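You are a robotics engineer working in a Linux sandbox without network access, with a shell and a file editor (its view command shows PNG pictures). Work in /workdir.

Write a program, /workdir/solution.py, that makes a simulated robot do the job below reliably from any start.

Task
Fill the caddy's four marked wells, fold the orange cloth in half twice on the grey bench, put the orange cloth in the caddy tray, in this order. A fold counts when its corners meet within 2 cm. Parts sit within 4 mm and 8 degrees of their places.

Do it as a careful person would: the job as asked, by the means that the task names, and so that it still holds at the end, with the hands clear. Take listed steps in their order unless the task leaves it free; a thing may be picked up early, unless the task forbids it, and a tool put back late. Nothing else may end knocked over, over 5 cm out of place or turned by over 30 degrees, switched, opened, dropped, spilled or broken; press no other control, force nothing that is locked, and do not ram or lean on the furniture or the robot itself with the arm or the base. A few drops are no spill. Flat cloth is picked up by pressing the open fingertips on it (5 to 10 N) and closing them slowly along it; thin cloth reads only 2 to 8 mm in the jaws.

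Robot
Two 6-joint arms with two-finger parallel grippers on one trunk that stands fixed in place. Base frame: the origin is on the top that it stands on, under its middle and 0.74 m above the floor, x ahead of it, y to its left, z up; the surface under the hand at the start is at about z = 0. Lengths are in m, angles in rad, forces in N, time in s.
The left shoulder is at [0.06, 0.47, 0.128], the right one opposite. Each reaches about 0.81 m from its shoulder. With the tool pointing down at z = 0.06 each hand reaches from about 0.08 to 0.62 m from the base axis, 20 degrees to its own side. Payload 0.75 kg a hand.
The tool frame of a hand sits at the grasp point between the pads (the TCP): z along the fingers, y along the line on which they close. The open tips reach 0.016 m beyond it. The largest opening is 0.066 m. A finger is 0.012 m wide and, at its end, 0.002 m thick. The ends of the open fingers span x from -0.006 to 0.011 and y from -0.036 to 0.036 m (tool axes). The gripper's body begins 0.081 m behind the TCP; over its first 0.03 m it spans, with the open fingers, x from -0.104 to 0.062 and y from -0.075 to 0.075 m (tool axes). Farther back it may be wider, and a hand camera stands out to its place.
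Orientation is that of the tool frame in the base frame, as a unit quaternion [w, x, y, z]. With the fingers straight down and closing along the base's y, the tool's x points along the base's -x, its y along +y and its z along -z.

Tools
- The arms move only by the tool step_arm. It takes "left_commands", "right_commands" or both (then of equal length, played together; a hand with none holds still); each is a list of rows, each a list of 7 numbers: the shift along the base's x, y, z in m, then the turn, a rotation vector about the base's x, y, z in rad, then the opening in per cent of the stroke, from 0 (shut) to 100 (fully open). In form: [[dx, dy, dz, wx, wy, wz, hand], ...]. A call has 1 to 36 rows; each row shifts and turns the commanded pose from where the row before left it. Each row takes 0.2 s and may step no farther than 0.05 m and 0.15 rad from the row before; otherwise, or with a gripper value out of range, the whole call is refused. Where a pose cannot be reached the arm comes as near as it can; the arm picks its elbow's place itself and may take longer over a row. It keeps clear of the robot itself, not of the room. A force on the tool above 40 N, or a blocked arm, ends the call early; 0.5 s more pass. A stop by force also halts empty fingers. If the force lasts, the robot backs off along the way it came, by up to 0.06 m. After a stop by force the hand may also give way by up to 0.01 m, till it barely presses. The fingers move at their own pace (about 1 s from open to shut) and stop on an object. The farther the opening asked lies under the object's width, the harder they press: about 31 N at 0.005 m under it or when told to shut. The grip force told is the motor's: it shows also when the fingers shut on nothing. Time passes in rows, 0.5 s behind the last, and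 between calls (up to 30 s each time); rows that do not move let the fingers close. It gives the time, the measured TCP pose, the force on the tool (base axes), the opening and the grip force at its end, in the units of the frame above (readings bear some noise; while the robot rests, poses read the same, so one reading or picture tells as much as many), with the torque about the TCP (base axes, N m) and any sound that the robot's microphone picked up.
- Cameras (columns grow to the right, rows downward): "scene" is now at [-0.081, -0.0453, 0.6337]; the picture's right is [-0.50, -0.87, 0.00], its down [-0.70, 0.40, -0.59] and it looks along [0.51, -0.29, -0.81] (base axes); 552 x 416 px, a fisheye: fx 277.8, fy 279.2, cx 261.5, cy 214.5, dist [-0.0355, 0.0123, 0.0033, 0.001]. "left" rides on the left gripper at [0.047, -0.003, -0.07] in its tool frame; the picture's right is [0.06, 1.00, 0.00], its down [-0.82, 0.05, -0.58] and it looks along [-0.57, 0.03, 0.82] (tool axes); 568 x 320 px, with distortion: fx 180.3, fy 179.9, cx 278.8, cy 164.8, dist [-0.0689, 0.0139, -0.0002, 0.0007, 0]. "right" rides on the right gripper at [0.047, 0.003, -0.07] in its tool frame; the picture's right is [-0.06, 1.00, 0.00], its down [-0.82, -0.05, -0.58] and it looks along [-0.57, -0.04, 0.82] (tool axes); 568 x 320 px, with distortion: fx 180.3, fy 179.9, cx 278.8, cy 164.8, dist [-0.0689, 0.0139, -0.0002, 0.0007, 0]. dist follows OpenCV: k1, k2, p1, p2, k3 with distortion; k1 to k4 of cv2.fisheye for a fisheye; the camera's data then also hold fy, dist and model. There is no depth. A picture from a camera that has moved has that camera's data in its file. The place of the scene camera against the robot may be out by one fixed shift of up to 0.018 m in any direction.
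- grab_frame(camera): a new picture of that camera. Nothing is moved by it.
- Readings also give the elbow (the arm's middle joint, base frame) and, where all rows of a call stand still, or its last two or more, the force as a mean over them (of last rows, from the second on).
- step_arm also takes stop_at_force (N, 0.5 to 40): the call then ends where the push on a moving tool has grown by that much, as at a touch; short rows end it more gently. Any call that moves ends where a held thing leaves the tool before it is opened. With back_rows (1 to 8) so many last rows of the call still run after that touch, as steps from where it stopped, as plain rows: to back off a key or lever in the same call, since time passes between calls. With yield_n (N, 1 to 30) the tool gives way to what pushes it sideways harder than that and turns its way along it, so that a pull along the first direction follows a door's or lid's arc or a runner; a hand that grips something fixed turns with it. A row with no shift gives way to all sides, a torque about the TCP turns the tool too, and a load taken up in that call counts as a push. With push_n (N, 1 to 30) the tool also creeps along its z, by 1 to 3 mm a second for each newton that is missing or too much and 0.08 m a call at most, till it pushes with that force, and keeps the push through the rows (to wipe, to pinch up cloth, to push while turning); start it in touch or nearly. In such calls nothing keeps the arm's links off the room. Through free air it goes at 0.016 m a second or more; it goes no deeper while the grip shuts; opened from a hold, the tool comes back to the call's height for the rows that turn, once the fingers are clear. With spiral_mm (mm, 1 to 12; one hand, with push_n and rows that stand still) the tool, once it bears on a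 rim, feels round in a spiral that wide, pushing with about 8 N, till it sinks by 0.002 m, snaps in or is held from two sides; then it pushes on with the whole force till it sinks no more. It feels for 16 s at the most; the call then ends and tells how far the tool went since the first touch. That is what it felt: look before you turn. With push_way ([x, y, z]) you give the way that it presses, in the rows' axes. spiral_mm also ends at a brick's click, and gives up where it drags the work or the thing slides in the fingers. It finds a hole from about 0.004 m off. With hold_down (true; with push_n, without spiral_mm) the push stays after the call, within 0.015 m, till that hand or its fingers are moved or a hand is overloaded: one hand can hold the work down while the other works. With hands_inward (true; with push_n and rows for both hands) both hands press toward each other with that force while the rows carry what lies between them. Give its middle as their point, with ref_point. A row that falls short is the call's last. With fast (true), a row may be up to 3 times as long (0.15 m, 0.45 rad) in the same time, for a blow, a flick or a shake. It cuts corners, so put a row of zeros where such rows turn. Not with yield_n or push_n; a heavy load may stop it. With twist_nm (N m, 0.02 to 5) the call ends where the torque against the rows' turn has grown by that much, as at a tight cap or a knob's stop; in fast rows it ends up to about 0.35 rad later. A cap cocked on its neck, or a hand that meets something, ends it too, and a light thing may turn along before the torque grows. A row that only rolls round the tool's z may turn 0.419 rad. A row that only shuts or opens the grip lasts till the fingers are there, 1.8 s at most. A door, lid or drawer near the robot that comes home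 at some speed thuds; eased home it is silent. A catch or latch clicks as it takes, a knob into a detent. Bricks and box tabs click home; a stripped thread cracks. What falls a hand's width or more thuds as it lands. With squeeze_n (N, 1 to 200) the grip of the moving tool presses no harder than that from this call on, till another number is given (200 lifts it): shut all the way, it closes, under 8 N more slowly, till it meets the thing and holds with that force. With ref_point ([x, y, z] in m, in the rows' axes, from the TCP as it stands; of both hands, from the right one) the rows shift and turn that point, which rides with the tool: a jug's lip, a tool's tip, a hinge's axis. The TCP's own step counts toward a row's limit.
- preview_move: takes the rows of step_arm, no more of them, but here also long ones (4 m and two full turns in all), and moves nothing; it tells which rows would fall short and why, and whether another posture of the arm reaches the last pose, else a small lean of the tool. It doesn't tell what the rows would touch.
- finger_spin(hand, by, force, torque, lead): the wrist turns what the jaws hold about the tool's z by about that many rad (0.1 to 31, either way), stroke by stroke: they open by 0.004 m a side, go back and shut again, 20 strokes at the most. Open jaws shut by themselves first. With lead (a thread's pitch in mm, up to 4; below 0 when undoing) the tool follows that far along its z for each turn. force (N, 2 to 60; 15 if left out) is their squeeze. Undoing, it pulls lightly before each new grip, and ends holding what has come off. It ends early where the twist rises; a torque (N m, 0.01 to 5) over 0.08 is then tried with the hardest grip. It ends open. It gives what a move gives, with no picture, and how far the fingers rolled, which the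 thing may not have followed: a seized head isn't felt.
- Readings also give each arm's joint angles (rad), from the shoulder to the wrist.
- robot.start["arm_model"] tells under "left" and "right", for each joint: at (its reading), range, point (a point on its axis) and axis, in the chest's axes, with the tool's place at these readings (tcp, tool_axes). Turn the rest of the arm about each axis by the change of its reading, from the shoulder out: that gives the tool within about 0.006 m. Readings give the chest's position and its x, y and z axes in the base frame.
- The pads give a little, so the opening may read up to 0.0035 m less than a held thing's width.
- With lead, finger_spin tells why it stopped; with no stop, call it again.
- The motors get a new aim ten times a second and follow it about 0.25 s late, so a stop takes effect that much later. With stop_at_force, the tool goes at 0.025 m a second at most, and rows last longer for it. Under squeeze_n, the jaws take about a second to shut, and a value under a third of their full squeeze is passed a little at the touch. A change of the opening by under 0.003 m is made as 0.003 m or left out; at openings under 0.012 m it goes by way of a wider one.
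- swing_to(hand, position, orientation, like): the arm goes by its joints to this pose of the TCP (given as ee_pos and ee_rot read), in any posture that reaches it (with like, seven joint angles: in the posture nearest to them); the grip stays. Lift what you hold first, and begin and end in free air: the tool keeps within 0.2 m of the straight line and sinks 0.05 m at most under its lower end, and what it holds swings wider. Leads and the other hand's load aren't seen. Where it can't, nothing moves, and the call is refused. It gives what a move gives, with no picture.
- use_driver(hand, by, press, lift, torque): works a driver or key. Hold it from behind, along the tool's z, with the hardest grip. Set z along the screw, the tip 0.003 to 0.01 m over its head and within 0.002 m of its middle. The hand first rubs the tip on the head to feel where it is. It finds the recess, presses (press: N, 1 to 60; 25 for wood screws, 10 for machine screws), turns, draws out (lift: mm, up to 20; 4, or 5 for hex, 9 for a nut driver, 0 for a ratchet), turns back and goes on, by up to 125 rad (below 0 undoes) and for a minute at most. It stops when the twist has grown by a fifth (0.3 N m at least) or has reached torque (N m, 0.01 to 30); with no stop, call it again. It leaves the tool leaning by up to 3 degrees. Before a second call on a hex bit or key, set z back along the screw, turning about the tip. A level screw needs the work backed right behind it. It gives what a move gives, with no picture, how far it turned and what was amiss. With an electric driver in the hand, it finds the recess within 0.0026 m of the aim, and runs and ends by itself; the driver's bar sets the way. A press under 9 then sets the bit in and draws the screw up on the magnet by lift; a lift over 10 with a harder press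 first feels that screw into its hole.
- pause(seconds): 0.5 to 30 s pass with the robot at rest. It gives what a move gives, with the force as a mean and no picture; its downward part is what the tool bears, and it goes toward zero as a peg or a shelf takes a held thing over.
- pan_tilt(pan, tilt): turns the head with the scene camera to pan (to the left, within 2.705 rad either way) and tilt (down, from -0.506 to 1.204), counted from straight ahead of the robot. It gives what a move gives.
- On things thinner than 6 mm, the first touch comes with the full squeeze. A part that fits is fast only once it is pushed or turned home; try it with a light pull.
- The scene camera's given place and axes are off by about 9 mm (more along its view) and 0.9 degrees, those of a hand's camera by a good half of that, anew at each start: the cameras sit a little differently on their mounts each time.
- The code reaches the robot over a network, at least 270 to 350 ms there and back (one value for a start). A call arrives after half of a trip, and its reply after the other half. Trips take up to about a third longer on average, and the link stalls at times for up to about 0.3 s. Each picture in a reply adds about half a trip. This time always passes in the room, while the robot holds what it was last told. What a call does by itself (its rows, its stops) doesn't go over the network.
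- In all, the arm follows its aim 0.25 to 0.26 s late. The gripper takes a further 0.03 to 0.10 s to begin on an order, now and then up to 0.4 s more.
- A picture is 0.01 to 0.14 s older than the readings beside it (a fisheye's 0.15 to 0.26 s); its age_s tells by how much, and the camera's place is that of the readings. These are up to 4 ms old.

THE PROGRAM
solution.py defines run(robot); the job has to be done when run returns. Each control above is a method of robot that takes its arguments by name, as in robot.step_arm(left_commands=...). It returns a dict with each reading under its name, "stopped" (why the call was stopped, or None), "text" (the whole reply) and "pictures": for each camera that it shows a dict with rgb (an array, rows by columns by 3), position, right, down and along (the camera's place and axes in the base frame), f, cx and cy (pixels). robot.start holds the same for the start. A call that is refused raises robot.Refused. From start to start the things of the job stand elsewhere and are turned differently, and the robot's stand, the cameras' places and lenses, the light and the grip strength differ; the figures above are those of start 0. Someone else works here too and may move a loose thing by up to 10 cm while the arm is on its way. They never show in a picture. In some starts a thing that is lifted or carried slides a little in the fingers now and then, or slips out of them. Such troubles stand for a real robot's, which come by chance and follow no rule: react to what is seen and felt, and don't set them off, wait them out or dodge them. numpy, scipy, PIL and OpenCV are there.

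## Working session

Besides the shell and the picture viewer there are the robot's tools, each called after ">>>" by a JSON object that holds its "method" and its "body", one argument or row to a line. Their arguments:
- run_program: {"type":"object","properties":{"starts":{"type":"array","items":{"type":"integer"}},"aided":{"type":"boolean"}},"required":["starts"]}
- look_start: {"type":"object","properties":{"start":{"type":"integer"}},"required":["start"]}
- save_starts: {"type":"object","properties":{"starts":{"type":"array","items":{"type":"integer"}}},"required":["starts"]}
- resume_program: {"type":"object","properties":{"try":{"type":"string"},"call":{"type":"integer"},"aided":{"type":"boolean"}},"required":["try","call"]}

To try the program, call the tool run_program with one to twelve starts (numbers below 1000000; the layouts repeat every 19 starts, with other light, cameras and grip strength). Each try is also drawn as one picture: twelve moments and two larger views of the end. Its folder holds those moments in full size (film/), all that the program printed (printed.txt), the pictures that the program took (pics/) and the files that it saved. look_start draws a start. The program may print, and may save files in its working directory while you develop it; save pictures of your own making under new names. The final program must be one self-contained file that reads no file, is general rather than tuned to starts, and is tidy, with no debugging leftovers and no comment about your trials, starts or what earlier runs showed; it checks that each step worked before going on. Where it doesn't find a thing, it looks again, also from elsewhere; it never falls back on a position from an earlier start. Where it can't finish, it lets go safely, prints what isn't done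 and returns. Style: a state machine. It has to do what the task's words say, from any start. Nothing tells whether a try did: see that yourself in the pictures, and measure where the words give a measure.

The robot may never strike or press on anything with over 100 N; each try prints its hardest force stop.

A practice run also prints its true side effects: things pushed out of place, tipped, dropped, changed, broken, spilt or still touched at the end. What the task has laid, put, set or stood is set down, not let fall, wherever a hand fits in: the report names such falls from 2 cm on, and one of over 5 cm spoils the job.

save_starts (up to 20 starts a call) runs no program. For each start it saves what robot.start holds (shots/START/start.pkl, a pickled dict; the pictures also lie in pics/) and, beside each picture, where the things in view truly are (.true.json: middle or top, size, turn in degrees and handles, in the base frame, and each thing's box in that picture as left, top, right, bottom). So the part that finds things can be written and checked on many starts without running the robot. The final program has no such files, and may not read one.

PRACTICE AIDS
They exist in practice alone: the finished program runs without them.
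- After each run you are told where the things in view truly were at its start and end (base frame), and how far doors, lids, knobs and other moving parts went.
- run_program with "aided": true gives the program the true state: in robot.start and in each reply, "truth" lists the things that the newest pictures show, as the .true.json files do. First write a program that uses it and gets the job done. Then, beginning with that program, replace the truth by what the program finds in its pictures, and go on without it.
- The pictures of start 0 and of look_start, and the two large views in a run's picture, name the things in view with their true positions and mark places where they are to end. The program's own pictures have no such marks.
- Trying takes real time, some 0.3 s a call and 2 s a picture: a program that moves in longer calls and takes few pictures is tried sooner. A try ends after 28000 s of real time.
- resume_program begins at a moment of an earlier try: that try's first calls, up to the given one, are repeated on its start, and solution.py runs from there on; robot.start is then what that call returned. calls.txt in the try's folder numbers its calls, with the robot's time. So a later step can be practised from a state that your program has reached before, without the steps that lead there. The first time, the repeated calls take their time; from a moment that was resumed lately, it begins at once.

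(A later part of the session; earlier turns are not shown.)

```bash
cd /workdir; cat dev/p8_job.py
```

```text
# ---------------------------------------------------------------- the job

PARK = {"left": (np.array([0.22, 0.5, 0.25]), tool_axes(0.0)), "right": (np.array([0.25, -0.47, 0.25]), tool_axes(0.0))}
LOOKOUTS = (("right", (0.28, -0.2, 0.3)), ("left", (0.28, 0.15, 0.3)), ("right", (0.45, -0.2, 0.26)),
            ("left", (0.45, 0.15, 0.26)))
SLIDES = [(slid, turned) for turned in (0.0, 0.2, -0.2, 0.45, -0.45)        # how a part may have moved in the fingers
          for slid in (0.0, 0.007, 0.014, 0.021, 0.028, 0.035, 0.042, -0.007)]
JAM = 0.021                 # a hand that stays this far above its command is held up
PART_TRIES = 12
SETBACKS = 16


class Wells:
    """A state machine: each state does one step, checks it and returns the state that follows."""

    def __init__(self, robot):
        self.arms = Arms(robot)
        self.caddy = None
        self.caddy_seen = None          # the caddy as the scene camera has it
        self.caddy_error = None         # the caddy as the right hand has it, in the axes of caddy_seen
        self.parts = {}                 # where each part was last seen
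        self.seated = set()
        self.stowed = False             # whether the cloth was seen to lie in the tray
        self.misses = []                # (part, place) where a closer look did not find it
        self.tries = Counter()
        self.move = None                # the move under way
        self.held = None                # pose of the held part in tool axes
        self.clutter = np.zeros((0, 4))

    # ------------------------------------------------------------ shared steps

    def obstacles(self, but=None):
        rows = [POLE, self.clutter] + [footprint(part, pose) for part, pose in self.parts.items() if part is not but]
        if self.caddy is not None:
            corners = self.caddy.outline(margin=-0.004)
            for a, b in zip(corners, np.roll(corners, 1, axis=0)):
                rows += [[[*spot[:2], 0.004, Caddy.TOP]] for spot in np.linspace(a, b, 12)]
        return np.vstack(rows)

    def travel(self, hand, goal, load=None, but=None, step=0.045):
        """Takes a hand, with the points of its load (tool axes), to a pose over whatever stands between."""
        points = hand_points(self.arms.opening[hand])
        points = points if load is None else np.vstack([points, load])
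        self.arms.move({hand: route(hand, self.arms.pose[hand], goal, points, self.obstacles(but))}, step)

    def park(self):
        arms, paths = self.arms, {}
        for hand in HANDS:
            arms.unwind(hand, PARK[hand])
            tcp, axes = arms.pose[hand]
            if np.linalg.norm(tcp - PARK[hand][0]) > 0.04:
                start = (level(tcp, max(tcp[2], 0.2)), axes)
                poses = route(hand, start, PARK[hand], hand_points(STROKE), self.obstacles())
                paths[hand] = [start] + poses + poses[-1:] * (4 - len(poses))
        if paths:
            arms.move(paths, 0.048)

    def overview(self):
        """Parks the hands and takes a scene picture, in which the caddy is found anew."""
        self.park()
        for pan in (0.0, -0.45, 0.45):
            self.arms.head(pan, 1.0)
            view = self.arms.look("scene")
            if self.seated:
                middle, yaws, spread = self.caddy.origin, self.caddy.yaw + np.arange(-0.6, 0.61, 0.15), 0.16
            else:
                middle, yaws, spread = np.array([0.38, -0.1, 0.0]), np.arange(0, 6.28, 0.17), 0.33
            score, caddy = Caddy.search(view, middle, yaws, spread, self.tries["tray"] > 0)
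            log("overview caddy", score)  #D
            if score > 0.3:
                yaws = caddy.yaw + np.arange(-0.15, 0.16, 0.02)
                self.caddy_seen = Caddy.search(view, caddy.origin, yaws, 0.02, self.tries["tray"] > 0)[1]
                self.place_caddy(self.caddy_seen)
                return view
        raise Setback("the caddy is not in sight")

    def place_caddy(self, caddy):
        self.caddy = caddy
        self.parts.update({part: caddy.seat(part) for part in self.seated})

    def correct_caddy(self):
        """Places the caddy where the right hand will find it, by how far off the scene camera was before."""
        seen, error = self.caddy_seen, self.caddy_error
        if error:
            self.place_caddy(Caddy(seen.at(error.origin), seen.axes @ error.axes))

    def map_clutter(self, view, but_cloth=False):
        """Notes where the bench is not bare, leaving out the caddy and the parts."""
        plan = Plan((0.36, 0.0), 0.62, 0.004)
        known = np.any([view.mask("teal", 0.5)] + [part.cover(view, pose, 0.008) for part, pose in self.parts.items()], 0)
        if but_cloth:
            cloth = cv2.morphologyEx(np.uint8(view.mask("orange")), cv2.MORPH_OPEN, np.ones((4, 4), np.uint8))
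            known |= cv2.dilate(cloth, np.ones((9, 9), np.uint8)) > 0
        busy = plan.lay(view, ((view.sat > 0.14) | (view.val < 0.55)) & ~known) > 0.5
        busy &= plan.fill(self.caddy.outline(margin=0.03)) == 0
        busy &= (plan.points[..., 0] > 0.08) & (plan.points[..., 0] < WALL_X - 0.03)
        spots, counts = np.unique(np.round(plan.points[busy][:, :2] / 0.02), axis=0, return_counts=True)
        spots = 0.02 * spots[counts > 2]
        soft = view.holds(view.mask("orange"), view.project(np.c_[spots, np.zeros(len(spots))]))
        self.clutter = np.c_[spots, np.full(len(spots), 0.01), np.where(soft, 0.03, 0.042)]

    # ------------------------------------------------------------ filling the wells

    def locate(self, view, part):
        """Looks for a part anywhere in a picture but in its well, standing or lying; gives the fit and its pose."""
        def doubt(spot):
            failed = sum(other is part and np.linalg.norm(level(spot - place)) < 0.08 for other, place in self.misses)
            return 0.15 * failed + (0.3 if abs(spot[1]) > 0.42 else 0) + (1 if abs(spot[1]) > 0.7 else 0)

        free = view.free
        view.free = free & ~np.any([other.cover(view, self.caddy.seat(other), 0.006) for other in self.seated] + [~free], 0)
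        score, pose = part.search(view, doubt)
        if score < 0.6 or self.tries[part]:
            fallen = part.search(view, doubt, lying=True)
            log("lying", fallen)  #D
            score, pose = max((score, pose), (fallen[0] - 0.05, fallen[1]), key=first)
        view.free = free
        log("locate", part.name, score, pose)  #D
        return score, pose

    def in_well(self, view, part):
        """How well the picture fits the part standing in its well."""
        free, view.free = view.free, view.free & ~view.mask("teal", 0.5)
        score, _ = part.slide(view, self.caddy.seat(part), 0.007, 0.001)
        view.free = free
        log("in_well", part.name, score)  #D
        return score

    def survey(self):
        """Finds the caddy and the parts. One that was seated may be hidden; it counts unless it is seen elsewhere."""
        view = self.overview()
        self.parts = {}
        for part in PARTS:
            inside = self.in_well(view, part)
            score, pose = self.locate(view, part) if inside < 0.4 else (0.0, None)
            if score > (0.65 if part in self.seated else 0.35) and (
                    inside < 0.15 or np.linalg.norm(pose.foot - self.caddy.seat(part).foot) > 0.02):
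                self.seated.discard(part)
                self.parts[part] = pose
            elif inside > 0.15:
                self.seated.add(part)
        self.place_caddy(self.caddy)
        self.map_clutter(view)
        if len(self.seated) == len(PARTS):
            return None if self.tries["tray"] else self.survey_cloth
        if self.tries["setback"] >= SETBACKS:
            return None
        return self.choose_part if len(self.parts) == len(PARTS) else self.search_bench

    def search_bench(self):
        """Looks through the hand cameras for the parts that the scene camera does not show."""
        for hand, point in LOOKOUTS:
            missing = [part for part in PARTS if part not in self.parts]
            if missing:
                self.arms.opening[hand] = STROKE
                self.travel(hand, (np.array(point), tool_axes(outward(hand, np.array(point)), 0.1)))
                view = self.arms.look(hand)
                for part in missing:
                    score, pose = self.locate(view, part)
                    if score > 0.3:
                        self.parts[part] = pose
                self.park()
        return self.choose_part

    def plan_for(self, part):
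        """Straight into the well if that is comfortable, else first to a better place or back onto its foot."""
        pose, obstacles = self.parts[part], self.obstacles(part)
        if pose.axis[2] < 0.7:
            spots = free_spots(obstacles, self.caddy, level(pose.foot), 4)
            move = plan_move(part, pose, [Pose(spot, UP) for spot in spots], HANDS, (0.95, 1.05, 1.15), obstacles)
            turned = [Pose(spot + part.radius * UP - part.grip * axis, axis) for spot in spots[:2] for axis in ring(10)]
            if not np.isfinite(move.cost):
                turned = [goal for goal in turned if any(
                    best_grasp(hand, part, goal, 1.0, obstacles)[0] < 5 for hand in HANDS)]
                move = plan_move(part, pose, turned, HANDS, (1.57, 1.3, 1.85, 1.05, 2.1), obstacles)
            return move
        move = plan_move(part, pose, [self.caddy.seat(part)], ["right"], (0.2, 0.1, 0.0, 0.3, 0.4, 0.5, 0.6), obstacles)
        if move.cost > 6:
            spots = free_spots(obstacles, self.caddy, np.array([0.25, -0.1, 0.0]), 3)
            goals = [Pose(spot, UP) for spot in spots if np.linalg.norm(spot - pose.foot) > 0.06]
            relay = plan_move(part, pose, goals, HANDS, (0.2, 0.0, 0.4, 0.6, 0.8), obstacles)
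            move = min(move, relay._replace(cost=relay.cost + 6 + 3 * self.tries[part]), key=first)
        return move

    def choose_part(self):
        """Takes the far wells first, so that the hand camera has the empty ones under it."""
        waiting = [part for part in self.parts if part not in self.seated and self.tries[part] < PART_TRIES]
        for part in sorted(waiting, key=lambda part: -np.linalg.norm(self.caddy.seat(part).foot - SHOULDER["right"])):
            self.move = self.plan_for(part)
            log("plan", part.name, self.move.cost, self.move.hand, self.move.goal)  #D
            if np.isfinite(self.move.cost):
                self.tries[part] += 1
                return self.approach_part
        return None

    def see_part(self, view, part, tracking):
        """Finds a loose part in a hand camera's picture, where it was last seen or near there."""
        def upright(pose):
            return np.r_[pose.axis[:2] / 0.05, pose.foot[2] / 0.012]

        def fallen(pose):
            return np.r_[pose.axis[2] / 0.1, (pose.foot[2] - part.radius) / 0.012]

        last = self.parts[part]
        best = part.fit(view, last, upright if last.axis[2] > 0.7 else fallen) if tracking else (0.0, None)
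        for lying in (False, True):
            if best[0] < 0.5:
                score, pose = part.search(view, lambda spot: int(np.linalg.norm(level(spot - last.foot)) > 0.18), lying)
                if score > 0.35:
                    best = max(best, part.fit(view, pose, fallen if lying else upright), key=first)
        log("see_part", part.name, best)  #D
        if best[1]: draw(view, part.edges(view, best[1])[1])  #D
        return best[1] if best[0] > 0.4 else None

    def approach_part(self):
        """Looks at the part from above and from close by, and plans anew if it is not as it was planned for."""
        _, part, hand, axes, _, _ = self.move
        arms = self.arms
        if np.linalg.norm(arms.pose[other_hand(hand)][0] - PARK[other_hand(hand)][0]) > 0.04:
            self.park()
        arms.opening[hand] = STROKE
        for close in (False, True):
            last = self.parts[part]
            tcp = grasp_at(part, last, axes)
            if close:
                arms.move({hand: [(level(tcp, arms.pose[hand][0][2]), axes), (tcp + 0.04 * UP, axes)]}, 0.025, 1.0)
            else:
                self.travel(hand, (tcp + 0.095 * axes[:, 2] / axes[2, 2], axes))
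            pose = self.see_part(arms.look(hand), part, close)
            if pose is None:
                self.misses.append((part, last.foot))
                return self.survey
            self.parts[part] = pose
            moved = np.linalg.norm(level(pose.foot - last.foot))
            if moved > (0.015 if close else 0.05) or pose.axis @ last.axis < 0.97:
                arms.shift({hand: 0.06 * close * UP})
                return self.choose_part
        return self.grip_part

    def grip_part(self):
        _, part, hand, axes, _, _ = self.move
        arms, pose = self.arms, self.parts[part]
        if pose.axis[2] < 0.7:
            axes = turn(np.cross(axes[:, 1], unit(axes[:, 1] - pose.axis * (axes[:, 1] @ pose.axis)))) @ axes
        tcp = grasp_at(part, pose, axes)
        arms.opening[hand] = min(STROKE, part.width + 0.02)
        arms.move({hand: [(level(tcp, arms.pose[hand][0][2]), axes), (tcp, axes)]}, 0.015, 1.0)
        arms.settle({hand: tcp}, np.zeros(3), np.array([0.002, 0.002, 0.003]))
        tcp, axes = arms.pose[hand]
        self.held = Pose((pose.foot - tcp) @ axes * [1, 0, 1], unit(pose.axis @ axes * [1, 0, 1]))
        arms.grip({hand: part.width + 0.004})
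        arms.grip({hand: 0.0})
        self.check_grip()
        self.tries["seat"] = 0
        return self.carry_part

    def check_grip(self):
        if self.arms.gap(self.move.hand) < 0.008:
            raise Setback(f"the {self.move.part.name} is not in the fingers")

    def see_held(self, view, lowered=False, jolted=False):
        """Measures how the part sits in the fingers, where it may have slid or turned; gives its pose.

        The mouth of the well is left out if it may hide the foot, or if the foot is as dark as the well."""
        self.check_grip()
        part, (tcp, axes) = self.move.part, self.arms.pose[self.move.hand]
        last = Pose(tcp + axes @ self.held.foot, axes @ self.held.axis)
        up = (tcp - last.foot) @ last.axis
        free = view.free
        if lowered or part.colours[0] == "black":
            view.free = free & ~self.caddy.mouth(view, part)
        best = (part.agreement(view, last) + part.overlap(view, last) + 0.06, last)
        for slid, turned in SLIDES:
            if best[0] < (1.7 if jolted else 1.1) or slid == turned == 0:
                axis = turn(turned * axes[:, 1]) @ last.axis
                guess = Pose(last.foot + up * last.axis - (up + slid) * axis, axis)

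                def prior(pose):
                    off = pose.foot - guess.foot + (up + slid) * (pose.axis - axis)
                    return np.r_[off @ axes / [0.004, 0.0015, 0.008], (pose.axis - axis) @ axes / [0.06, 0.04, 0.06]]

                share, pose = part.fit(view, guess, prior)
                best = max(best, (share + part.overlap(view, pose) - 3 * abs(slid) - 0.8 * abs(turned), pose), key=first)
        pose = best[1] if best[0] > 0.6 else last
        log("see_held", round(best[0], 2), (1000 * self.held.foot).round(1), "->", (1000 * (pose.foot - tcp) @ axes).round(1), np.degrees(pose.axis @ axes).round(1))  #D
        draw(view, part.edges(view, pose)[1])  #D
        self.held = Pose((pose.foot - tcp) @ axes, pose.axis @ axes)
        view.free = free & ~part.cover(view, pose)
        return pose

    def holding_at(self, foot, axis, axes):
        """The tool pose near these axes that puts the held part's foot and axis there."""
        axes = turn(np.cross(axes @ self.held.axis, axis)) @ axes
        return foot - axes @ self.held.foot, axes

    def load(self):
        """Points round both ends of the held part (tool axes)."""
        part, (foot, axis) = self.move.part, self.held
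        return np.vstack([end + part.radius * ring(8) @ frame(axis).T for end in (foot, foot + part.height * axis)])

    def carry_part(self):
        """Lifts the part, finds the caddy through the hand's camera and takes the part over its well."""
        _, part, hand, _, axes, goal = self.move
        arms = self.arms
        arms.shift({hand: 0.05 * UP}, 0.015)
        self.see_held(arms.look(hand))
        if np.linalg.norm(goal.foot - self.caddy.seat(part).foot) > 0.001:
            return self.stand_part
        self.correct_caddy()
        lean = lean_of(self.holding_at(goal.foot, UP, axes)[1])
        if not self.caddy_error or self.tries[part] > 1:
            self.place_caddy(self.look_for_caddy(0.15, 0.04)[1][-1])
        self.see_caddy(*self.look_for_caddy(0.08, -0.01), 0.01)
        seat = self.caddy.seat(part)
        if np.linalg.norm(seat.foot - goal.foot) > 0.05:
            cost, axes = best_grasp(hand, part, seat, lean, self.obstacles(part))
            if not np.isfinite(cost):
                raise Setback("the well is out of reach")
        self.travel(hand, self.holding_at(seat.foot + 0.05 * seat.axis, seat.axis, axes), self.load(), part, 0.02)
        return self.align_part

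    def look_for_caddy(self, height, back):
        """Takes the held part that high over its well and that far short of it; gives a picture and guesses."""
        _, part, hand, _, axes, _ = self.move
        tcp, axes = self.holding_at(self.caddy.seat(part).foot + height * UP, UP, axes)
        axes = turn(max(lean_of(axes) - 0.22, 0.0) * axes[:, 1]) @ axes
        tcp = tcp + back * unit(level(axes[:, 0]))
        while np.linalg.norm(tcp - WRIST_TO_TCP * axes[:, 2] - SHOULDER[hand]) > 0.58:
            tcp = tcp - 0.01 * way(outward(hand, tcp))
        self.travel(hand, (tcp, axes), self.load(), part, 0.03)
        view = self.arms.look(hand)
        self.see_held(view)
        score, found = Caddy.search(view, self.caddy.origin, self.caddy.yaw + np.arange(-0.6, 0.61, 0.05), 0.13)
        log("caddy search", score, found and found.origin - self.caddy.origin)  #D
        return view, [self.caddy] + [found] * (score > 0.04)

    def see_caddy(self, view, guesses, leeway):
        """Fits the caddy in a hand camera's picture, leaving out what the parts in its wells cover."""
        def fit(guess):
            view.free = ~np.any([~free] + [part.cover(view, guess.seat(part), 0.002) for part in self.seated], 0)
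            return guess.fit(view, self.move.part.well, leeway)

        free = view.free
        count, caddy = max(map(fit, guesses), key=first)
        if count < 45 and leeway > 0.003:
            shifted = [Caddy(guess.origin + shift, guess.axes) for guess in guesses
                       for shift in np.vstack([0.007 * ring(6), 0.015 * ring(10)])]
            count, caddy = max((count + 3, caddy), *map(fit, shifted), key=first)
        log("see_caddy", count, caddy.at(Caddy.WELLS[self.move.part.well]), np.degrees(caddy.axes[:2, 2]).round(1))  #D
        draw(view, view.project(caddy.at(caddy.edges(caddy.local(view.origin))[0])))  #D
        draw(view, caddy.match(view, 2)[1], colour=(0, 0, 255))  #D
        if count < 20 and leeway > 0.003:
            raise Setback("the wells cannot be made out")
        if count >= 10:
            self.place_caddy(caddy)

    def see_offset(self, leeway, **how):
        """From one picture of both: the held part's foot and axis against the mouth of its well (caddy axes)."""
        view = self.arms.look(self.move.hand)
        pose = self.see_held(view, **how)
        self.see_caddy(view, [self.caddy], leeway)
        miss, axis = self.caddy.local(pose.foot) - Caddy.WELLS[self.move.part.well], pose.axis @ self.caddy.axes
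        log("OFFSET", (1000 * miss).round(1), np.degrees(axis[:2]).round(1))  #D
        return miss, np.linalg.norm(axis[:2])

    def align_part(self):
        """Brings the foot just over the well, upright."""
        part, hand, arms = self.move.part, self.move.hand, self.arms
        for look in range(6):
            miss, lean = self.see_offset(0.002 if look else 0.006, jolted=not look and self.tries["seat"] > 0)
            if look and np.linalg.norm(miss[:2]) < 0.0008 + 0.0002 * look and 0.001 < miss[2] < 0.009 and lean < 0.06:
                break
            mouth, up = self.caddy.at(Caddy.WELLS[part.well]), self.caddy.axes[:, 2]
            if lean > 0.03 or np.linalg.norm(miss[:2]) > 0.008:
                arms.move({hand: [self.holding_at(mouth + 0.018 * up, up, arms.pose[hand][1])]}, 0.015, 1.0)
            arms.settle({hand: mouth + 0.005 * up}, self.held.foot, np.array([0.0006, 0.0006, 0.002]), run_up=True)
        return self.seat_part

    def seat_part(self):
        """Lowers the part into the well, every other time feeling for it, and lets go only when it is seen to be in."""
        part, hand, arms = self.move.part, self.move.hand, self.arms
        self.tries["seat"] += 1
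        if self.tries["seat"] % 2:
            arms.shift({hand: -0.016 * UP}, 0.003)
        else:
            arms.press({hand: [0.0] * 3}, 6, spiral_mm=5)
            log("SPIRAL", arms.reply["text"][:300])  #D
        miss, _ = self.see_offset(0.002, lowered=True)
        entered = miss[2] < -0.004 and np.linalg.norm(miss[:2]) < 0.003 - 0.45 * miss[2]
        if entered:
            arms.shift({hand: -(Caddy.TOP - Caddy.FLOOR + miss[2] + 0.001) * UP}, 0.004)
        if not entered or arms.pose[hand][0][2] - arms.aim[hand][0][2] > JAM:
            arms.shift({hand: (0.04 + 0.02 * entered) * UP}, 0.01)
            self.tries[part] += 1
            if self.tries[part] >= PART_TRIES:
                raise Setback(f"the {part.name} does not go into its well")
            return self.align_part
        self.seated.add(part)
        self.parts[part] = self.caddy.seat(part)
        self.caddy_error = Caddy(self.caddy_seen.local(self.caddy.origin), self.caddy_seen.axes.T @ self.caddy.axes)
        return self.release_part

    def stand_part(self):
        """Sets the held part down on the bench."""
        _, part, hand, _, axes, goal = self.move
        self.travel(hand, self.holding_at(goal.foot + 0.035 * UP, goal.axis, axes), self.load(), part, 0.03)
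        self.see_held(self.arms.look(hand))
        self.arms.move({hand: [self.holding_at(goal.foot + 0.012 * UP, goal.axis, axes)]}, 0.01, 1.0)
        self.arms.touch([hand], 3)
        self.parts[part] = goal
        return self.release_part

    def release_part(self):
        hand, arms = self.move.hand, self.arms
        self.held = None
        arms.grip({hand: self.move.part.width + 0.014}, 3)
        arms.shift({hand: 0.09 * UP}, 0.02)
        return self.survey

    # ------------------------------------------------------------ setbacks

    def recover(self):
        """Puts back a part that is still held, frees the hands and starts from a new look."""
        arms = self.arms
        if self.held is not None:
            arms.grip({self.move.hand: 0.0})
        if self.held is not None and arms.gap(self.move.hand) > 0.008:
            if self.move.goal is self.parts[self.move.part]:
                return self.lower_part
            self.move = self.move._replace(place=self.move.pick, goal=self.parts[self.move.part])
            arms.shift({self.move.hand: 0.04 * UP}, 0.02)
            self.see_held(arms.look(self.move.hand))
            return self.stand_part
        self.held = None
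        arms.grip({hand: max(arms.gap(hand), 0.045) for hand in HANDS})
        return self.survey

    def lower_part(self):
        """The last resort for a held part: straight down until it rests."""
        self.held = None
        self.arms.touch([self.move.hand], 3)
        return self.release_part
```

```bash
cd /workdir; for s in 74 69 73 61; do echo "#### $s"; grep -E "== STATE|SETBACK|Traceback|Error|Done|Not done" runs/085_start$s/log.txt | sed -E 's/== STATE //' | cut -c1-70 | tr '\n' ';'; echo; done
```

```text
#### 74
#0 survey 0.0 None;#3 choose_part 5.2 None;#3 approach_part 5.2 spray bottle;#7 grip_part 14.4 spray bottle;#11 carry_part 20.8 spray bottle;#18 align_part 31.8 spray bottle;#33 seat_part 57.7 spray bottle;#36 release_part 62.9 spray bottle;#38 survey 67.4 spray bottle;#41 choose_part 73.0 spray bottle;#41 approach_part 73.0 lens brush;#45 grip_part 81.0 lens brush;#48 carry_part 86.7 lens brush;#50 stand_part 88.3 lens brush;#56 release_part 100.4 lens brush;#58 survey 103.9 lens brush;#61 choose_part 109.3 lens brush;#61 approach_part 109.3 lens brush;#65 grip_part 121.8 lens brush;#68 carry_part 127.0 lens brush;#75 align_part 144.0 lens brush;#89 seat_part 170.3 lens brush;#92 release_part 178.3 lens brush;#94 survey 182.7 lens brush;#97 choose_part 187.9 lens brush;#97 approach_part 187.9 swab tube;#101 grip_part 199.4 swab tube;#104 carry_part 204.5 swab tube;#109 align_part 214.7 swab tube;#121 seat_part 234.4 swab tube;#124 release_part 239.4 swab tube;#126 survey 242.9 swab tube;#129 choose_part 247.9 swab tube;#129 approach_part 247.9 air duster;#133 grip_part 259.1 air duster;#137 carry_part 265.3 air duster;#140 SETBACK stopped in row 6 (right hand): the held thing left the to;#140 recover 270.2 air duster;#142 survey 273.2 air duster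;#145 choose_part 278.5 air duster;#145 approach_part 278.5 air duster;#149 grip_part 293.3 air duster;#153 carry_part 299.5 air duster;#159 SETBACK the wells cannot be made out;#159 recover 308.4 air duster;#162 stand_part 315.0 air duster;#168 release_part 326.6 air duster;#170 survey 330.2 air duster;#173 choose_part 335.7 air duster;#173 approach_part 335.7 air duster;#177 grip_part 348.6 air duster;#180 carry_part 353.7 air duster;#186 SETBACK the wells cannot be made out;#186 recover 362.4 air duster;#189 stand_part 368.6 air duster;#195 release_part 380.3 air duster;#197 survey 383.9 air duster;#200 choose_part 389.5 air duster;#200 approach_part 389.5 air duster;#204 grip_part 404.3 air duster;#207 carry_part 409.5 air duster;#213 SETBACK the wells cannot be made out;#213 recover 418.7 air duster;#216 stand_part 425.8 air duster;#221 release_part 435.5 air duster;#223 survey 439.2 air duster;#226 choose_part 444.4 air duster;#226 approach_part 444.4 air duster;#230 grip_part 458.7 air duster;#234 carry_part 465.0 air duster;#240 SETBACK the wells cannot be made out;#240 recover 473.7 air duster;#243 stand_part 481.1 air duster;#249 release_part 492.9 air duster;#251 survey 496.5 air duster;#254 choose_part 502.0 air duster;#254 approach_part 502.0 air duster;#258 grip_part 515.2 air duster;#262 carry_part 521.4 air duster;#268 SETBACK the wells cannot be made out;#268 recover 530.0 air duster;#271 stand_part 537.3 air duster;#277 release_part 548.6 air duster;#279 survey 552.3 air duster;#282 choose_part 557.7 air duster;#282 approach_part 557.7 air duster;#286 grip_part 570.2 air duster;#290 carry_part 576.7 air duster;#296 SETBACK the wells cannot be made out;#296 recover 585.4 air duster;#299 stand_part 592.2 air duster;#305 release_part 603.9 air duster;#307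 survey 607.5 air duster;#310 choose_part 612.9 air duster;#310 approach_part 612.9 air duster;#314 grip_part 627.2 air duster;#317 carry_part 632.6 air duster;#323 SETBACK the wells cannot be made out;#323 recover 641.3 air duster;#326 stand_part 648.7 air duster;#332 release_part 660.7 air duster;#334 survey 664.6 air duster;#337 choose_part 670.0 air duster;#337 approach_part 670.0 air duster;#341 grip_part 682.9 air duster;#345 carry_part 689.1 air duster;#351 SETBACK the wells cannot be made out;#351 recover 697.6 air duster;#354 stand_part 704.6 air duster;#360 release_part 716.2 air duster;#362 survey 719.9 air duster;#365 choose_part 725.3 air duster;#365 approach_part 725.3 air duster;#369 grip_part 737.7 air duster;#372 carry_part 742.8 air duster;#378 SETBACK the wells cannot be made out;#378 recover 751.3 air duster;#381 stand_part 757.8 air duster;#386 release_part 768.0 air duster;#388 survey 771.7 air duster;#391 choose_part 777.2 air duster;#391 approach_part 777.2 air duster;#395 grip_part 790.8 air duster;#398 carry_part 796.2 air duster;#404 SETBACK the wells cannot be made out;#404 recover 804.7 air duster;#407 stand_part 810.7 air duster;#413 release_part 822.6 air duster;#415 survey 826.2 air duster;#418 choose_part 831.7 air duster;#418 approach_part 831.7 air duster;#422 grip_part 845.5 air duster;#426 carry_part 851.8 air duster;#432 SETBACK the wells cannot be made out;#432 recover 861.0 air duster;#435 stand_part 868.0 air duster;#440 release_part 878.1 air duster;#442 survey 881.7 air duster;#445 choose_part 886.9 air duster;
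#### 69
#0 survey 0.0 None;#3 choose_part 5.4 None;#3 approach_part 5.4 spray bottle;#7 grip_part 14.2 spray bottle;#10 carry_part 20.0 spray bottle;#17 align_part 31.5 spray bottle;#31 seat_part 54.2 spray bottle;#34 release_part 59.7 spray bottle;#36 survey 63.5 spray bottle;#39 choose_part 68.9 spray bottle;#39 approach_part 68.9 lens brush;#43 grip_part 76.8 lens brush;#46 carry_part 82.4 lens brush;#51 align_part 92.3 lens brush;#58 seat_part 102.9 lens brush;#61 release_part 108.2 lens brush;#63 survey 112.6 lens brush;#66 choose_part 117.8 lens brush;#66 approach_part 117.8 swab tube;#70 grip_part 128.3 swab tube;#73 carry_part 134.2 swab tube;#75 stand_part 135.9 swab tube;#81 release_part 147.5 swab tube;#83 survey 151.1 swab tube;#86 choose_part 156.7 swab tube;#86 approach_part 156.7 swab tube;#90 grip_part 167.6 swab tube;#94 carry_part 174.4 swab tube;#101 align_part 188.4 swab tube;#106 seat_part 195.9 swab tube;#109 release_part 201.4 swab tube;#111 survey 205.0 swab tube;#114 choose_part 210.0 swab tube;#114 approach_part 210.0 air duster;#118 grip_part 220.7 air duster;#121 carry_part 226.4 air duster;#126 align_part 241.1 air duster;#140 seat_part 267.9 air duster;#143 release_part 273.2 air duster;#145 survey 277.1 air duster;#148 survey_cloth 282.7 air duster;#150 judge_open 287.7 air duster;#150 drag_cloth 287.7 air duster;#161 survey_cloth 309.6 air duster;#164 judge_open 315.3 air duster;#164 drag_cloth 315.3 air duster;#175 survey_cloth 339.9 air duster;#178 judge_open 345.4 air duster;#178 drag_cloth 345.4 air duster;#189 survey_cloth 368.6 air duster;#192 judge_open 374.6 air duster;#192 drag_cloth 374.6 air duster;#200 survey_cloth 394.7 air duster;#203 judge_open 400.2 air duster;#203 lift_cloth 400.2 air duster;#219 spread_cloth 430.1 air duster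;#220 SETBACK stopped in row 4 (right hand): the force on the tool pass;#220 free_cloth 431.6 air duster;#220 spread_cloth 431.6 air duster;#224 SETBACK stopped in row 6 (right hand): the force on the tool pass;#224 free_cloth 445.6 air duster;#227 survey_cloth 451.0 air duster;#234 SETBACK the caddy is not in sight;#234 free_cloth 462.5 air duster;#235 survey_cloth 464.7 air duster;#242 SETBACK the caddy is not in sight;#242 free_cloth 473.8 air duster;#243 survey_cloth 475.9 air duster;#250 SETBACK the caddy is not in sight;#250 free_cloth 484.8 air duster;#251 survey_cloth 486.9 air duster;#258 SETBACK the caddy is not in sight;#258 free_cloth 495.9 air duster;#259 survey_cloth 498.1 air duster;#266 SETBACK the caddy is not in sight;#266 free_cloth 506.9 air duster;#267 survey_cloth 509.0 air duster;#274 SETBACK the caddy is not in sight;#274 free_cloth 518.0 air duster;#275 survey_cloth 520.3 air duster;#282 SETBACK the caddy is not in sight;#282 free_cloth 529.1 air duster;#283 survey_cloth 531.3 air duster;#290 SETBACK the caddy is not in sight;#290 free_cloth 540.2 air duster;#291 survey_cloth 542.3 air duster;#298 SETBACK the caddy is not in sight;#298 free_cloth 551.4 air duster;#299 survey_cloth 553.6 air duster;#306 SETBACK the caddy is not in sight;#306 free_cloth 562.5 air duster;#307 survey_cloth 564.8 air duster;#314 SETBACK the caddy is not in sight;#314 free_cloth 573.9 air duster;#315 survey_cloth 576.0 air duster;#322 SETBACK the caddy is not in sight;#322 free_cloth 584.9 air duster;#323 survey_cloth 587.0 air duster;#330 SETBACK the caddy is not in sight;#330 free_cloth 595.9 air duster;#331 survey_cloth 598.1 air duster;#338 SETBACK the caddy is not in sight;#338 free_cloth 607.2 air duster;#339 survey_cloth 609.4 air duster;#346 SETBACK the caddy is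 not in sight;#346 free_cloth 618.3 air duster;#347 survey_cloth 620.5 air duster;#354 SETBACK the caddy is not in sight;#354 free_cloth 629.4 air duster;#355 survey_cloth 631.6 air duster;#362 SETBACK the caddy is not in sight;#362 free_cloth 640.7 air duster;#363 survey_cloth 643.1 air duster;#370 SETBACK the caddy is not in sight;#370 free_cloth 652.0 air duster;#371 survey_cloth 654.3 air duster;#378 SETBACK the caddy is not in sight;
#### 73
#0 survey 0.0 None;#3 choose_part 5.2 None;#3 approach_part 5.2 spray bottle;#7 grip_part 16.9 spray bottle;#10 carry_part 22.6 spray bottle;#17 align_part 33.9 spray bottle;#32 seat_part 57.9 spray bottle;#35 release_part 62.9 spray bottle;#37 survey 66.6 spray bottle;#40 choose_part 71.5 spray bottle;#40 approach_part 71.5 lens brush;#44 grip_part 82.8 lens brush;#47 carry_part 88.1 lens brush;#52 align_part 97.7 lens brush;#60 seat_part 109.9 lens brush;#63 release_part 114.9 lens brush;#65 survey 118.3 lens brush;#68 choose_part 123.4 lens brush;#68 approach_part 123.4 swab tube;#72 grip_part 134.1 swab tube;#75 carry_part 139.1 swab tube;#80 align_part 149.9 swab tube;#97 seat_part 178.4 swab tube;#100 release_part 183.3 swab tube;#102 survey 186.7 swab tube;#105 choose_part 191.7 swab tube;#105 approach_part 191.7 air duster;#109 grip_part 203.5 air duster;#112 carry_part 208.8 air duster;#117 align_part 222.0 air duster;#127 seat_part 239.9 air duster;#130 release_part 245.2 air duster;#132 survey 248.8 air duster;#135 survey_cloth 253.8 air duster;#137 judge_open 256.2 air duster;#137 drag_cloth 256.2 air duster;#148 survey_cloth 278.6 air duster;#151 judge_open 284.0 air duster;#151 drag_cloth 284.0 air duster;#162 survey_cloth 305.9 air duster;#165 judge_open 311.6 air duster;#165 drag_cloth 311.6 air duster;#176 survey_cloth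 333.4 air duster;#179 judge_open 338.8 air duster;#179 lift_cloth 338.8 air duster;#201 SETBACK the cloth is not in the fingers;#201 free_cloth 372.3 air duster;#202 survey_cloth 373.7 air duster;#205 judge_open 380.3 air duster;#205 lift_cloth 380.3 air duster;#224 SETBACK stopped in row 3 (right hand): the held thing left the to;#224 free_cloth 410.3 air duster;#227 survey_cloth 415.0 air duster;#230 judge_open 421.9 air duster;#230 drag_cloth 421.9 air duster;#238 survey_cloth 440.7 air duster;#241 judge_open 446.6 air duster;#241 lift_cloth 446.6 air duster;#257 SETBACK stopped in row 3 (right hand): the held thing left the to;#257 free_cloth 472.1 air duster;#260 survey_cloth 476.3 air duster;#263 judge_open 482.5 air duster;#263 drag_cloth 482.5 air duster;#273 survey_cloth 501.1 air duster;#276 judge_open 506.4 air duster;#276 lift_cloth 506.4 air duster;#292 lay_half 533.3 air duster;#293 SETBACK stopped in row 3 (right hand): the held thing left the to;#293 free_cloth 535.2 air duster;#293 spread_cloth 535.2 air duster;#307 survey_cloth 566.8 air duster;#310 judge_open 572.6 air duster;#310 drag_cloth 572.6 air duster;#321 survey_cloth 592.9 air duster;#324 judge_open 598.6 air duster;#324 drag_cloth 598.6 air duster;#335 survey_cloth 620.6 air duster;#338 judge_open 626.0 air duster;#338 lift_cloth 626.0 air duster;#357 SETBACK the cloth is not in the fingers;#357 free_cloth 656.5 air duster;#358 survey_cloth 657.8 air duster;#361 judge_open 664.0 air duster;#361 drag_cloth 664.0 air duster;#372 survey_cloth 684.2 air duster;#375 judge_open 690.0 air duster;#375 drag_cloth 690.0 air duster;#386 survey_cloth 711.0 air duster;#389 judge_open 716.3 air duster;#389 lift_cloth 716.3 air duster;#408 SETBACK the cloth is not in the fingers;#408 free_cloth 747.1 air duster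;#409 survey_cloth 748.6 air duster;#412 judge_open 755.2 air duster;#412 drag_cloth 755.2 air duster;#423 survey_cloth 775.6 air duster;#426 judge_open 781.3 air duster;#426 drag_cloth 781.3 air duster;#437 survey_cloth 801.4 air duster;#440 judge_open 806.8 air duster;#440 drag_cloth 806.8 air duster;#449 survey_cloth 826.9 air duster;#452 judge_open 832.6 air duster;#452 drag_cloth 832.6 air duster;#463 survey_cloth 853.9 air duster;#466 judge_open 859.3 air duster;#466 lift_cloth 859.3 air duster;#485 spread_cloth 890.6 air duster;#499 survey_cloth 922.1 air duster;#502 judge_open 927.9 air duster;#502 smooth_cloth 927.9 air duster;#508 survey_cloth 942.1 air duster;#511 judge_open 949.0 air duster;#511 smooth_cloth 949.0 air duster;
#### 61
#0 survey 0.0 None;#3 choose_part 5.6 None;#3 approach_part 5.6 spray bottle;#7 grip_part 14.3 spray bottle;#10 carry_part 19.9 spray bottle;#17 align_part 31.5 spray bottle;#22 seat_part 39.0 spray bottle;#25 release_part 44.2 spray bottle;#27 survey 48.8 spray bottle;#30 choose_part 54.1 spray bottle;#30 approach_part 54.1 lens brush;#34 grip_part 63.0 lens brush;#37 carry_part 68.2 lens brush;#42 align_part 80.2 lens brush;#51 seat_part 95.2 lens brush;#54 release_part 100.4 lens brush;#56 survey 104.7 lens brush;#59 choose_part 109.8 lens brush;#59 approach_part 109.8 swab tube;#63 grip_part 119.5 swab tube;#66 carry_part 124.9 swab tube;#71 align_part 135.2 swab tube;#76 seat_part 142.4 swab tube;#79 release_part 147.4 swab tube;#81 survey 151.8 swab tube;#84 choose_part 156.9 swab tube;#84 approach_part 156.9 air duster;#88 grip_part 166.0 air duster;#91 carry_part 171.1 air duster;#96 align_part 181.6 air duster;#104 seat_part 196.6 air duster;#107 release_part 202.0 air duster;#109 survey 206.1 air duster;#112 survey_cloth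 211.0 air duster;#114 judge_open 215.1 air duster;#114 drag_cloth 215.1 air duster;#125 survey_cloth 235.9 air duster;#128 judge_open 241.7 air duster;#128 drag_cloth 241.7 air duster;#139 survey_cloth 262.5 air duster;#142 judge_open 267.9 air duster;#142 drag_cloth 267.9 air duster;#153 survey_cloth 290.0 air duster;#156 judge_open 295.9 air duster;#156 lift_cloth 295.9 air duster;#172 spread_cloth 324.9 air duster;#187 survey_cloth 357.5 air duster;#190 judge_open 363.4 air duster;#190 drag_cloth 363.4 air duster;#201 survey_cloth 385.6 air duster;#204 judge_open 391.5 air duster;#204 drag_cloth 391.5 air duster;#212 survey_cloth 411.9 air duster;#215 judge_open 417.2 air duster;#215 lift_cloth 417.2 air duster;#232 spread_cloth 446.1 air duster;#246 survey_cloth 478.4 air duster;#249 judge_open 484.4 air duster;#249 smooth_cloth 484.4 air duster;#255 survey_cloth 499.3 air duster;#258 judge_open 506.2 air duster;#258 smooth_cloth 506.2 air duster;#264 survey_cloth 520.2 air duster;#267 judge_open 527.0 air duster;#267 lift_cloth 527.0 air duster;#284 lay_half 554.8 air duster;#291 close_fold 567.8 air duster;#308 survey_cloth 592.8 air duster;#311 judge_strip 599.7 air duster;#311 turn_strip 599.7 air duster;#317 survey_cloth 617.0 air duster;#320 judge_strip 622.9 air duster;#320 lift_strip 622.9 air duster;#338 raise_strip 650.1 air duster;#344 close_fold 658.4 air duster;#366 survey_cloth 691.3 air duster;#369 judge_square 698.4 air duster;#369 turn_square 698.4 air duster;#375 survey_cloth 712.5 air duster;#378 judge_square 717.8 air duster;#378 take_square 717.8 air duster;#390 stow_cloth 739.4 air duster;#396 check_tray 753.0 air duster;#404 check_tray 765.2 air duster;#412 check_tray 777.4 air duster;#414 survey 779.4 air duster;
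```

```bash
cd /workdir; grep -n -A60 "^#149 == STATE grip_part" runs/085_start74/log.txt | cut -c1-220 | head -90; ls runs/085_start74 | head -30; ls runs/085_start74 | wc -l
```

```text
315:#149 == STATE grip_part 293.3 air duster
316-#150    move right [0.2501 0.022  0.0533] lag [ 2.7 -0.4  0.8] [ 0.3 -0.3 -0.1] F [1.1, 0.6, 3.6] 0.0559 0.1
317-#150    settle [array([-2.7,  0.4, -0.8])]
318-#151    move right [0.2475 0.0224 0.0524] lag [ 2.  -0.1 -0. ] [ 0.2 -0.2 -0.1] F [0.3, 1.7, 3.8] 0.0559 0.0
319-#151    settle [array([ 0.6, -0.3,  0.9])]
320-#152    grip right 0.0401 0.1 [0.2493 0.0221 0.052 ] [-0.9, -2.2, 3.0]
321-#153    grip right 0.036 26.6 [0.2494 0.022  0.0521] [-2.2, -6.8, 2.4]
322-#153 == STATE carry_part 299.5 air duster
323-#154    move right [0.2475 0.0224 0.1024] lag [  0.6  -3.1 -20.7] [-1.9  0.6 -0.2] F [1.2, 1.8, -6.9] 0.036 26.3
324-#155 see_held 1.66 [23.4 -0.  55.5] -> [21.5 -1.5 55.4] [-19.8   1.8 -53.8]
325-#156    move right [ 0.4069 -0.2351  0.2103] lag [3.3 2.5 5.9] [ 0.8  0.5 -0.1] F [5.9, 3.8, 2.5] 0.036 26.7
326-#157 see_held 1.69 [21.5 -1.5 55.4] -> [21.5 -1.5 55.4] [-19.8   1.8 -53.8]
327-#157 caddy search 0.36151325231900044 [ 0.009  -0.045   0.0047]
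328-#158    move right [ 0.4152 -0.2586  0.1435] lag [0.1 1.3 8.4] [ 0.9 -0.5  0.2] F [-0.2, -0.7, 3.4] 0.036 26.2
329-#159 see_held 1.75 [21.5 -1.5 55.4] -> [21.5 -1.5 55.4] [-19.8   1.8 -53.8]
330-#159 caddy search 0.3104756556116945 [0.009 0.036 0.   ]
331-#159 see_caddy 12 [ 0.4282 -0.2183  0.0308] [0.9 0.5]
332-#159 SETBACK the wells cannot be made out
333-#159 == STATE recover 308.4 air duster
334-#160    grip right 0.036 25.8 [ 0.4153 -0.2574  0.1505] [0.5, 0.5, 2.5]
335-#161    move right [ 0.4152 -0.2586  0.1835] lag [-0.6  1.4 -6.1] [0.1 1.1 0.1] F [3.2, 0.9, -4.9] 0.0358 25.6
336-#162 see_held 1.74 [21.5 -1.5 55.4] -> [22.3 -0.8 55.8] [-20.    1.  -53.7]
337-#162 == STATE stand_part 315.0 air duster
338-#163    move right [0.2498 0.0206 0.0874] lag [ 0.5 -1.   9.9] [ 0.5 -1.  -0. ] F [-0.5, 1.0, 2.4] 0.0358 26.6
339-#164 see_held 1.74 [22.3 -0.8 55.8] -> [22.3 -0.8 55.8] [-20.    1.  -53.7]
340-#165    move right [0.2498 0.0206 0.0644] lag [ 0.1 -0.4  1.3] [ 0.  -0.5 -0. ] F [0.9, 0.5, 3.8] 0.0358 25.8
341-#166    grip right 0.0358 26.3 [0.25   0.0201 0.0571] [0.8, 0.3, 3.9]
342-#167    grip right 0.0358 25.3 [0.2503 0.0217 0.053 ] [0.3, -1.0, 7.2]
343-#168    grip right 0.0358 26.0 [0.2504 0.0219 0.0529] [-2.3, -4.2, 3.8]
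344-#168 == STATE release_part 326.6 air duster
345-#169    grip right 0.0509 0.1 [0.25   0.0203 0.0495] [-1.1, -0.6, 1.9]
346-#170    move right [0.2504 0.0219 0.1349] lag [ -1.2  -2.7 -12.8] [-2.   0.1 -0.1] F [1.6, 1.7, -4.7] 0.0509 0.0
347-#170 == STATE survey 330.2 air duster
348-#171    move right [ 0.25 -0.47  0.25] lag [-0.6  2.  10.7] [ 0.  -0.7  0.1] F [-0.6, 0.0, -4.3] 0.0509 0.1
349-#173 overview caddy 0.6623904903017241
350-#173 in_well spray bottle 0.6068061272464171
351-#173 in_well lens brush 0.21965212711371404
352-#173 lying (np.float64(0.1528097116821785), Pose(foot=array([0.3215, 0.1352, 0.0115]), axis=array([0.3827, 0.9239, 0.    ])))
353-#173 locate lens brush 0.13882586710071568 Pose(foot=array([ 0.3037,  0.1929, -0.    ]), axis=array([0., 0., 1.]))
354-#173 in_well swab tube 0.9760796250289115
355-#173 in_well air duster 0.049374704145316695
356-#173 lying (np.float64(0.39961824680248337), Pose(foot=array([0.1927, 0.037 , 0.0182]), axis=array([ 0.9914, -0.1305,  0.    ])))
357-#173 locate air duster 0.6984422025608488 Pose(foot=array([0.2418, 0.024 , 0.    ]), axis=array([0., 0., 1.]))
358-#173 == STATE choose_part 335.7 air duster
359-#173 plan air duster 0.3843689337319296 right Pose(foot=array([ 0.4106, -0.1996,  0.004 ]), axis=array([0., 0., 1.]))
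360-#173 == STATE approach_part 335.7 air duster
361-#174    move right [0.2361 0.0087 0.1556] lag [ 1.2 -4.4  2.9] [ 0.3 -0.1 -0.3] F [-4.3, -10.0, -2.8] 0.066 0.1
362-#175 see_part air duster (np.float64(0.50920245398773), Pose(foot=array([ 0.2552,  0.012 , -0.0087]), axis=array([-0.0105,  0.0395,  0.9992])))
363-#176    move right [0.2556 0.0171 0.0919] lag [0.8 1.6 3.9] [ 0.2 -0.1  0.1] F [1.0, 0.7, 2.8] 0.066 0.1
364-#177 see_part air duster (np.float64(0.6012658227848101), Pose(foot=array([ 0.2526,  0.0145, -0.0065]), axis=array([-0.0206,  0.0541,  0.9983])))
365-#177 == STATE grip_part 348.6 air duster
366-#178    move right [0.2524 0.0205 0.054 ] lag [ 0.7 -0.2  0.7] [-0.2 -0.1 -0. ] F [-0.2, 0.1, 3.9] 0.0569 0.1
367-#178    settle [array([-0.7,  0.2, -0.7])]
368-#179    grip right 0.0408 0.0 [0.253  0.02   0.0528] [-0.6, -1.9, 2.5]
369-#180    grip right 0.036 25.8 [0.253  0.0203 0.0525] [1.1, 5.6, 5.7]
370-#180 == STATE carry_part 353.7 air duster
371-#181    move right [0.2524 0.0205 0.104 ] lag [ -1.4  -2.7 -21.6] [-2.1  0.9  0.1] F [0.5, 2.5, -5.5] 0.0358 25.4
372-#182 see_held 1.69 [17.5 -0.  58.9] -> [16.5 -0.6 59.7] [-14.    0.7 -55.5]
373-#183    move right [ 0.4049 -0.2377  0.2127] lag [1.8 4.4 0.9] [ 0.7  0.8 -0.1] F [10.7, 5.1, 2.9] 0.0358 26.1
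374-#184 see_held 1.67 [16.5 -0.6 59.7] -> [17.4 -0.6 62.3] [-14.3   0.6 -55.5]
375-#184 caddy search 0.3672737273421726 [ 0.012  -0.045   0.0047]
calls.txt
d0005.jpg
d0007.jpg
d0013.jpg
d0015.jpg
d0017.jpg
d0019.jpg
d0024.jpg
d0029.jpg
d0033.jpg
d0035.jpg
d0043.jpg
d0045.jpg
d0050.jpg
d0052.jpg
d0063.jpg
d0065.jpg
d0070.jpg
d0072.jpg
d0074.jpg
d0076.jpg
d0080.jpg
d0085.jpg
d0089.jpg
d0091.jpg
d0099.jpg
d0101.jpg
d0106.jpg
d0108.jpg
d0110.jpg
121
```

```bash
cd /workdir; grep -n -A40 "^#203 == STATE lift_cloth" runs/085_start69/log.txt | cut -c1-260; grep -B12 -A3 "^#203 == STATE lift_cloth" runs/085_start69/log.txt | cut -c1-260
```

```text
407:#203 == STATE lift_cloth 400.2 air duster
408-#204    move left [0.1568 0.0523 0.1154] lag [1.1 2.2 0.1] [ 0.  -0.4  0.1] F [-2.7, 8.5, -1.2] 0.0658 0.2
409-#204    move right [ 0.3696 -0.0325  0.1179] lag [-2.  -1.8 -0.8] [-0.3  1.3 -0.2] F [-12.4, -13.4, -3.2] 0.066 0.1
410-#205 TRUTH 0.7 [ 0.374 -0.048  0.001  0.373  0.15   0.004  0.325  0.159  0.033  0.124  0.063  0.002]
411-#206 TRUTH 0.7 [ 0.374 -0.048  0.001  0.373  0.15   0.004  0.325  0.159  0.033  0.124  0.063  0.002]
412-#207    move left [0.1666 0.0623 0.0404] lag [ 0.2 -2.8  3.8] [-0.1 -0.  -0.2] F [-0.3, -1.0, 3.9] 0.0658 0.0
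413-#207    move right [ 0.3245 -0.0217  0.0429] lag [-1.7  0.9 -6.2] [-0.2  0.4  0.1] F [7.9, 9.6, -0.2] 0.066 0.0
414-#208 TRUTH 0.7 [ 0.374 -0.048  0.001  0.373  0.15   0.004  0.325  0.159  0.033  0.124  0.063  0.002]
415-#208 corner left 0.87 0.87 [0.1312 0.0693 0.    ] off [15.  5.  0.] vis 2.1 used 2.1 true (3, array([-7, -6,  2]))
416-#209 TRUTH 0.7 [ 0.374 -0.048  0.001  0.373  0.15   0.004  0.325  0.159  0.033  0.124  0.063  0.002]
417-#209 corner right 0.05 0.05 [ 0.3448 -0.0335  0.    ] off [ 2. -0.  0.] vis -2.4 used 0.0 true (0, array([ 29, -15,   1]))
418-#209 T before 0.7 0.038 [374 -48   1] [373 150   4] [325 159  33] [124  63   2] meet [56]
419-#210    move left [0.1577 0.0617 0.0224] lag [ 0.5  1.1 -0.6] [-0.1  0.3 -0.1] F [-0.1, 2.4, 1.8] 0.0598 0.2
420-#210    move right [ 0.3236 -0.0251  0.0249] lag [-0.3  1.4  2. ] [-0.1  0.1  0.2] F [10.1, 14.5, 1.7] 0.0598 0.1
421-#210    settle [array([-0.5, -1.1,  0.6]), array([ 0.3, -1.4, -2. ])]
422-#211    grip left 0.0603 1.6 [0.1587 0.0614 0.0152] [0.7, -3.5, 14.7]
423-#211    grip right 0.0605 1.2 [ 0.3235 -0.0235  0.0268] [7.3, 7.7, 11.2]
424-#212    grip left 0.0601 0.6 [0.1587 0.0615 0.0153] [1.2, -0.7, 7.1]
425-#212    grip right 0.0605 1.5 [ 0.3235 -0.0235  0.0269] [-0.7, 0.0, 8.9]
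426-#213    grip left 0.0601 0.4 [0.1586 0.062  0.0172] [1.4, -2.0, 12.3]
427-#213    grip right 0.0605 1.6 [ 0.324  -0.0249  0.0299] [2.0, 2.1, 11.9]
428-#214    grip left 0.0592 0.0 [0.1587 0.0609 0.0164] [-0.8, 10.0, 12.2]
429-#214    grip right 0.0598 0.0 [ 0.3242 -0.0221  0.0281] [-10.0, -14.1, 7.8]
430-#215    grip left 0.0601 0.9 [0.1586 0.0616 0.0147] [1.8, -6.6, 10.3]
431-#215    grip right 0.0596 0.0 [ 0.3249 -0.0222  0.0268] [6.7, 7.5, 10.4]
432-#215 level left [np.float64(1.8), np.float64(1.1)] -0.7 miss 0.012 y_z 0.048
433-#215 level right [np.float64(14.2), np.float64(12.4)] 11.1 miss 0.030 y_z 0.012
434-#215 touch left [-0.9  0.3  0.5]
435-#215 touch right [-3.1 -3.  -8.4]
436-#216    grip left 0.0029 31.0 [0.1668 0.0834 0.0155] [2.2, -9.6, 10.9]
437-#216    grip right 0.0051 31.1 [ 0.3387 -0.0045  0.0285] [-11.8, -20.3, 8.8]
438-#217    grip left 0.0029 31.1 [0.1668 0.0835 0.0155] [1.5, -8.2, 11.8]
439-#217    grip right 0.0051 31.2 [ 0.3387 -0.0044  0.0285] [-11.7, -19.6, 8.4]
440-#217 closed left [ 0.2 23.6  0.8] 0.0029
441-#217 closed right [  5.9 -22.8 -14.7] 0.0051
442-#218    move left [0.1747 0.1018 0.0425] lag [ 1.4  3.6 -5.3] [0.3 0.3 0.1] F [3.5, -10.1, -3.4] 0.0024 31.0
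443-#218    move right [0.3418 0.0153 0.0555] lag [-4.4  3.6 -3.2] [-0.5 -0.3  0.3] F [-13.1, -17.2, -5.9] 0.0055 30.8
444-#218 T peeled 0.57 0.055 [378   7  55] [374 150   3] [324 162  30] [150 106  17] meet [58]
445-#218 PINCH 194 {'left': np.float64(0.017782051704927977), 'right': np.float64(0.010657665090259314)} [np.float64(0.87), 0.05]
446-#218 HOLD left 0.0024 31.0 (3, array([-22,  -3,  -5]))
447-#218 HOLD right 0.0055 30.8 (0, array([ 44, -14,  19]))
#198    grip left 0.004 0.0 [ 0.4448 -0.0033  0.0157] [9.5, -11.4, 12.0]
#199    move left [0.15   0.06   0.0077] lag [ 9.2 -0.5  9. ] [-0.9 -1.   0.3] F [4.4, -8.1, 8.8] 0.0042 0.1
#200    move left [0.1592 0.0595 0.0967] lag [ -8.    6.9 -16.5] [ 2.2  0.6 -0.4] F [0.2, -0.8, -5.6] 0.0042 0.1
#200 == STATE survey_cloth 394.7 air duster
#201    move left [0.22 0.5  0.25] lag [-5.7 -1.5  3.7] [-0.5  0.  -0.1] F [-2.9, -2.4, -6.2] 0.0042 0.1
#203 overview caddy 0.6334602227900887
#203 TRUTH 0.7 [ 0.374 -0.048  0.001  0.373  0.15   0.004  0.325  0.159  0.033  0.124  0.063  0.002]
#203 lane 0.16 0.20915701703950174 [-0.0141 -0.0195  0.    ]
#203 AREA 0.76 0 [(0, 289), (1, 263), (21, 289), (19, 263)] [(0.9, -114), (6.6, -23)]
#203 T survey 0.7 0.038 [374 -48   1] [373 150   4] [325 159  33] [124  63   2] meet [56]
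#203 == STATE judge_open 400.2 air duster
#203 PAIR -1.3 247 -113 [(np.float64(0.5), -23, 9), (np.float64(5.3), 171, 26)]
#203 == STATE lift_cloth 400.2 air duster
#204    move left [0.1568 0.0523 0.1154] lag [1.1 2.2 0.1] [ 0.  -0.4  0.1] F [-2.7, 8.5, -1.2] 0.0658 0.2
#204    move right [ 0.3696 -0.0325  0.1179] lag [-2.  -1.8 -0.8] [-0.3  1.3 -0.2] F [-12.4, -13.4, -3.2] 0.066 0.1
#205 TRUTH 0.7 [ 0.374 -0.048  0.001  0.373  0.15   0.004  0.325  0.159  0.033  0.124  0.063  0.002]
```

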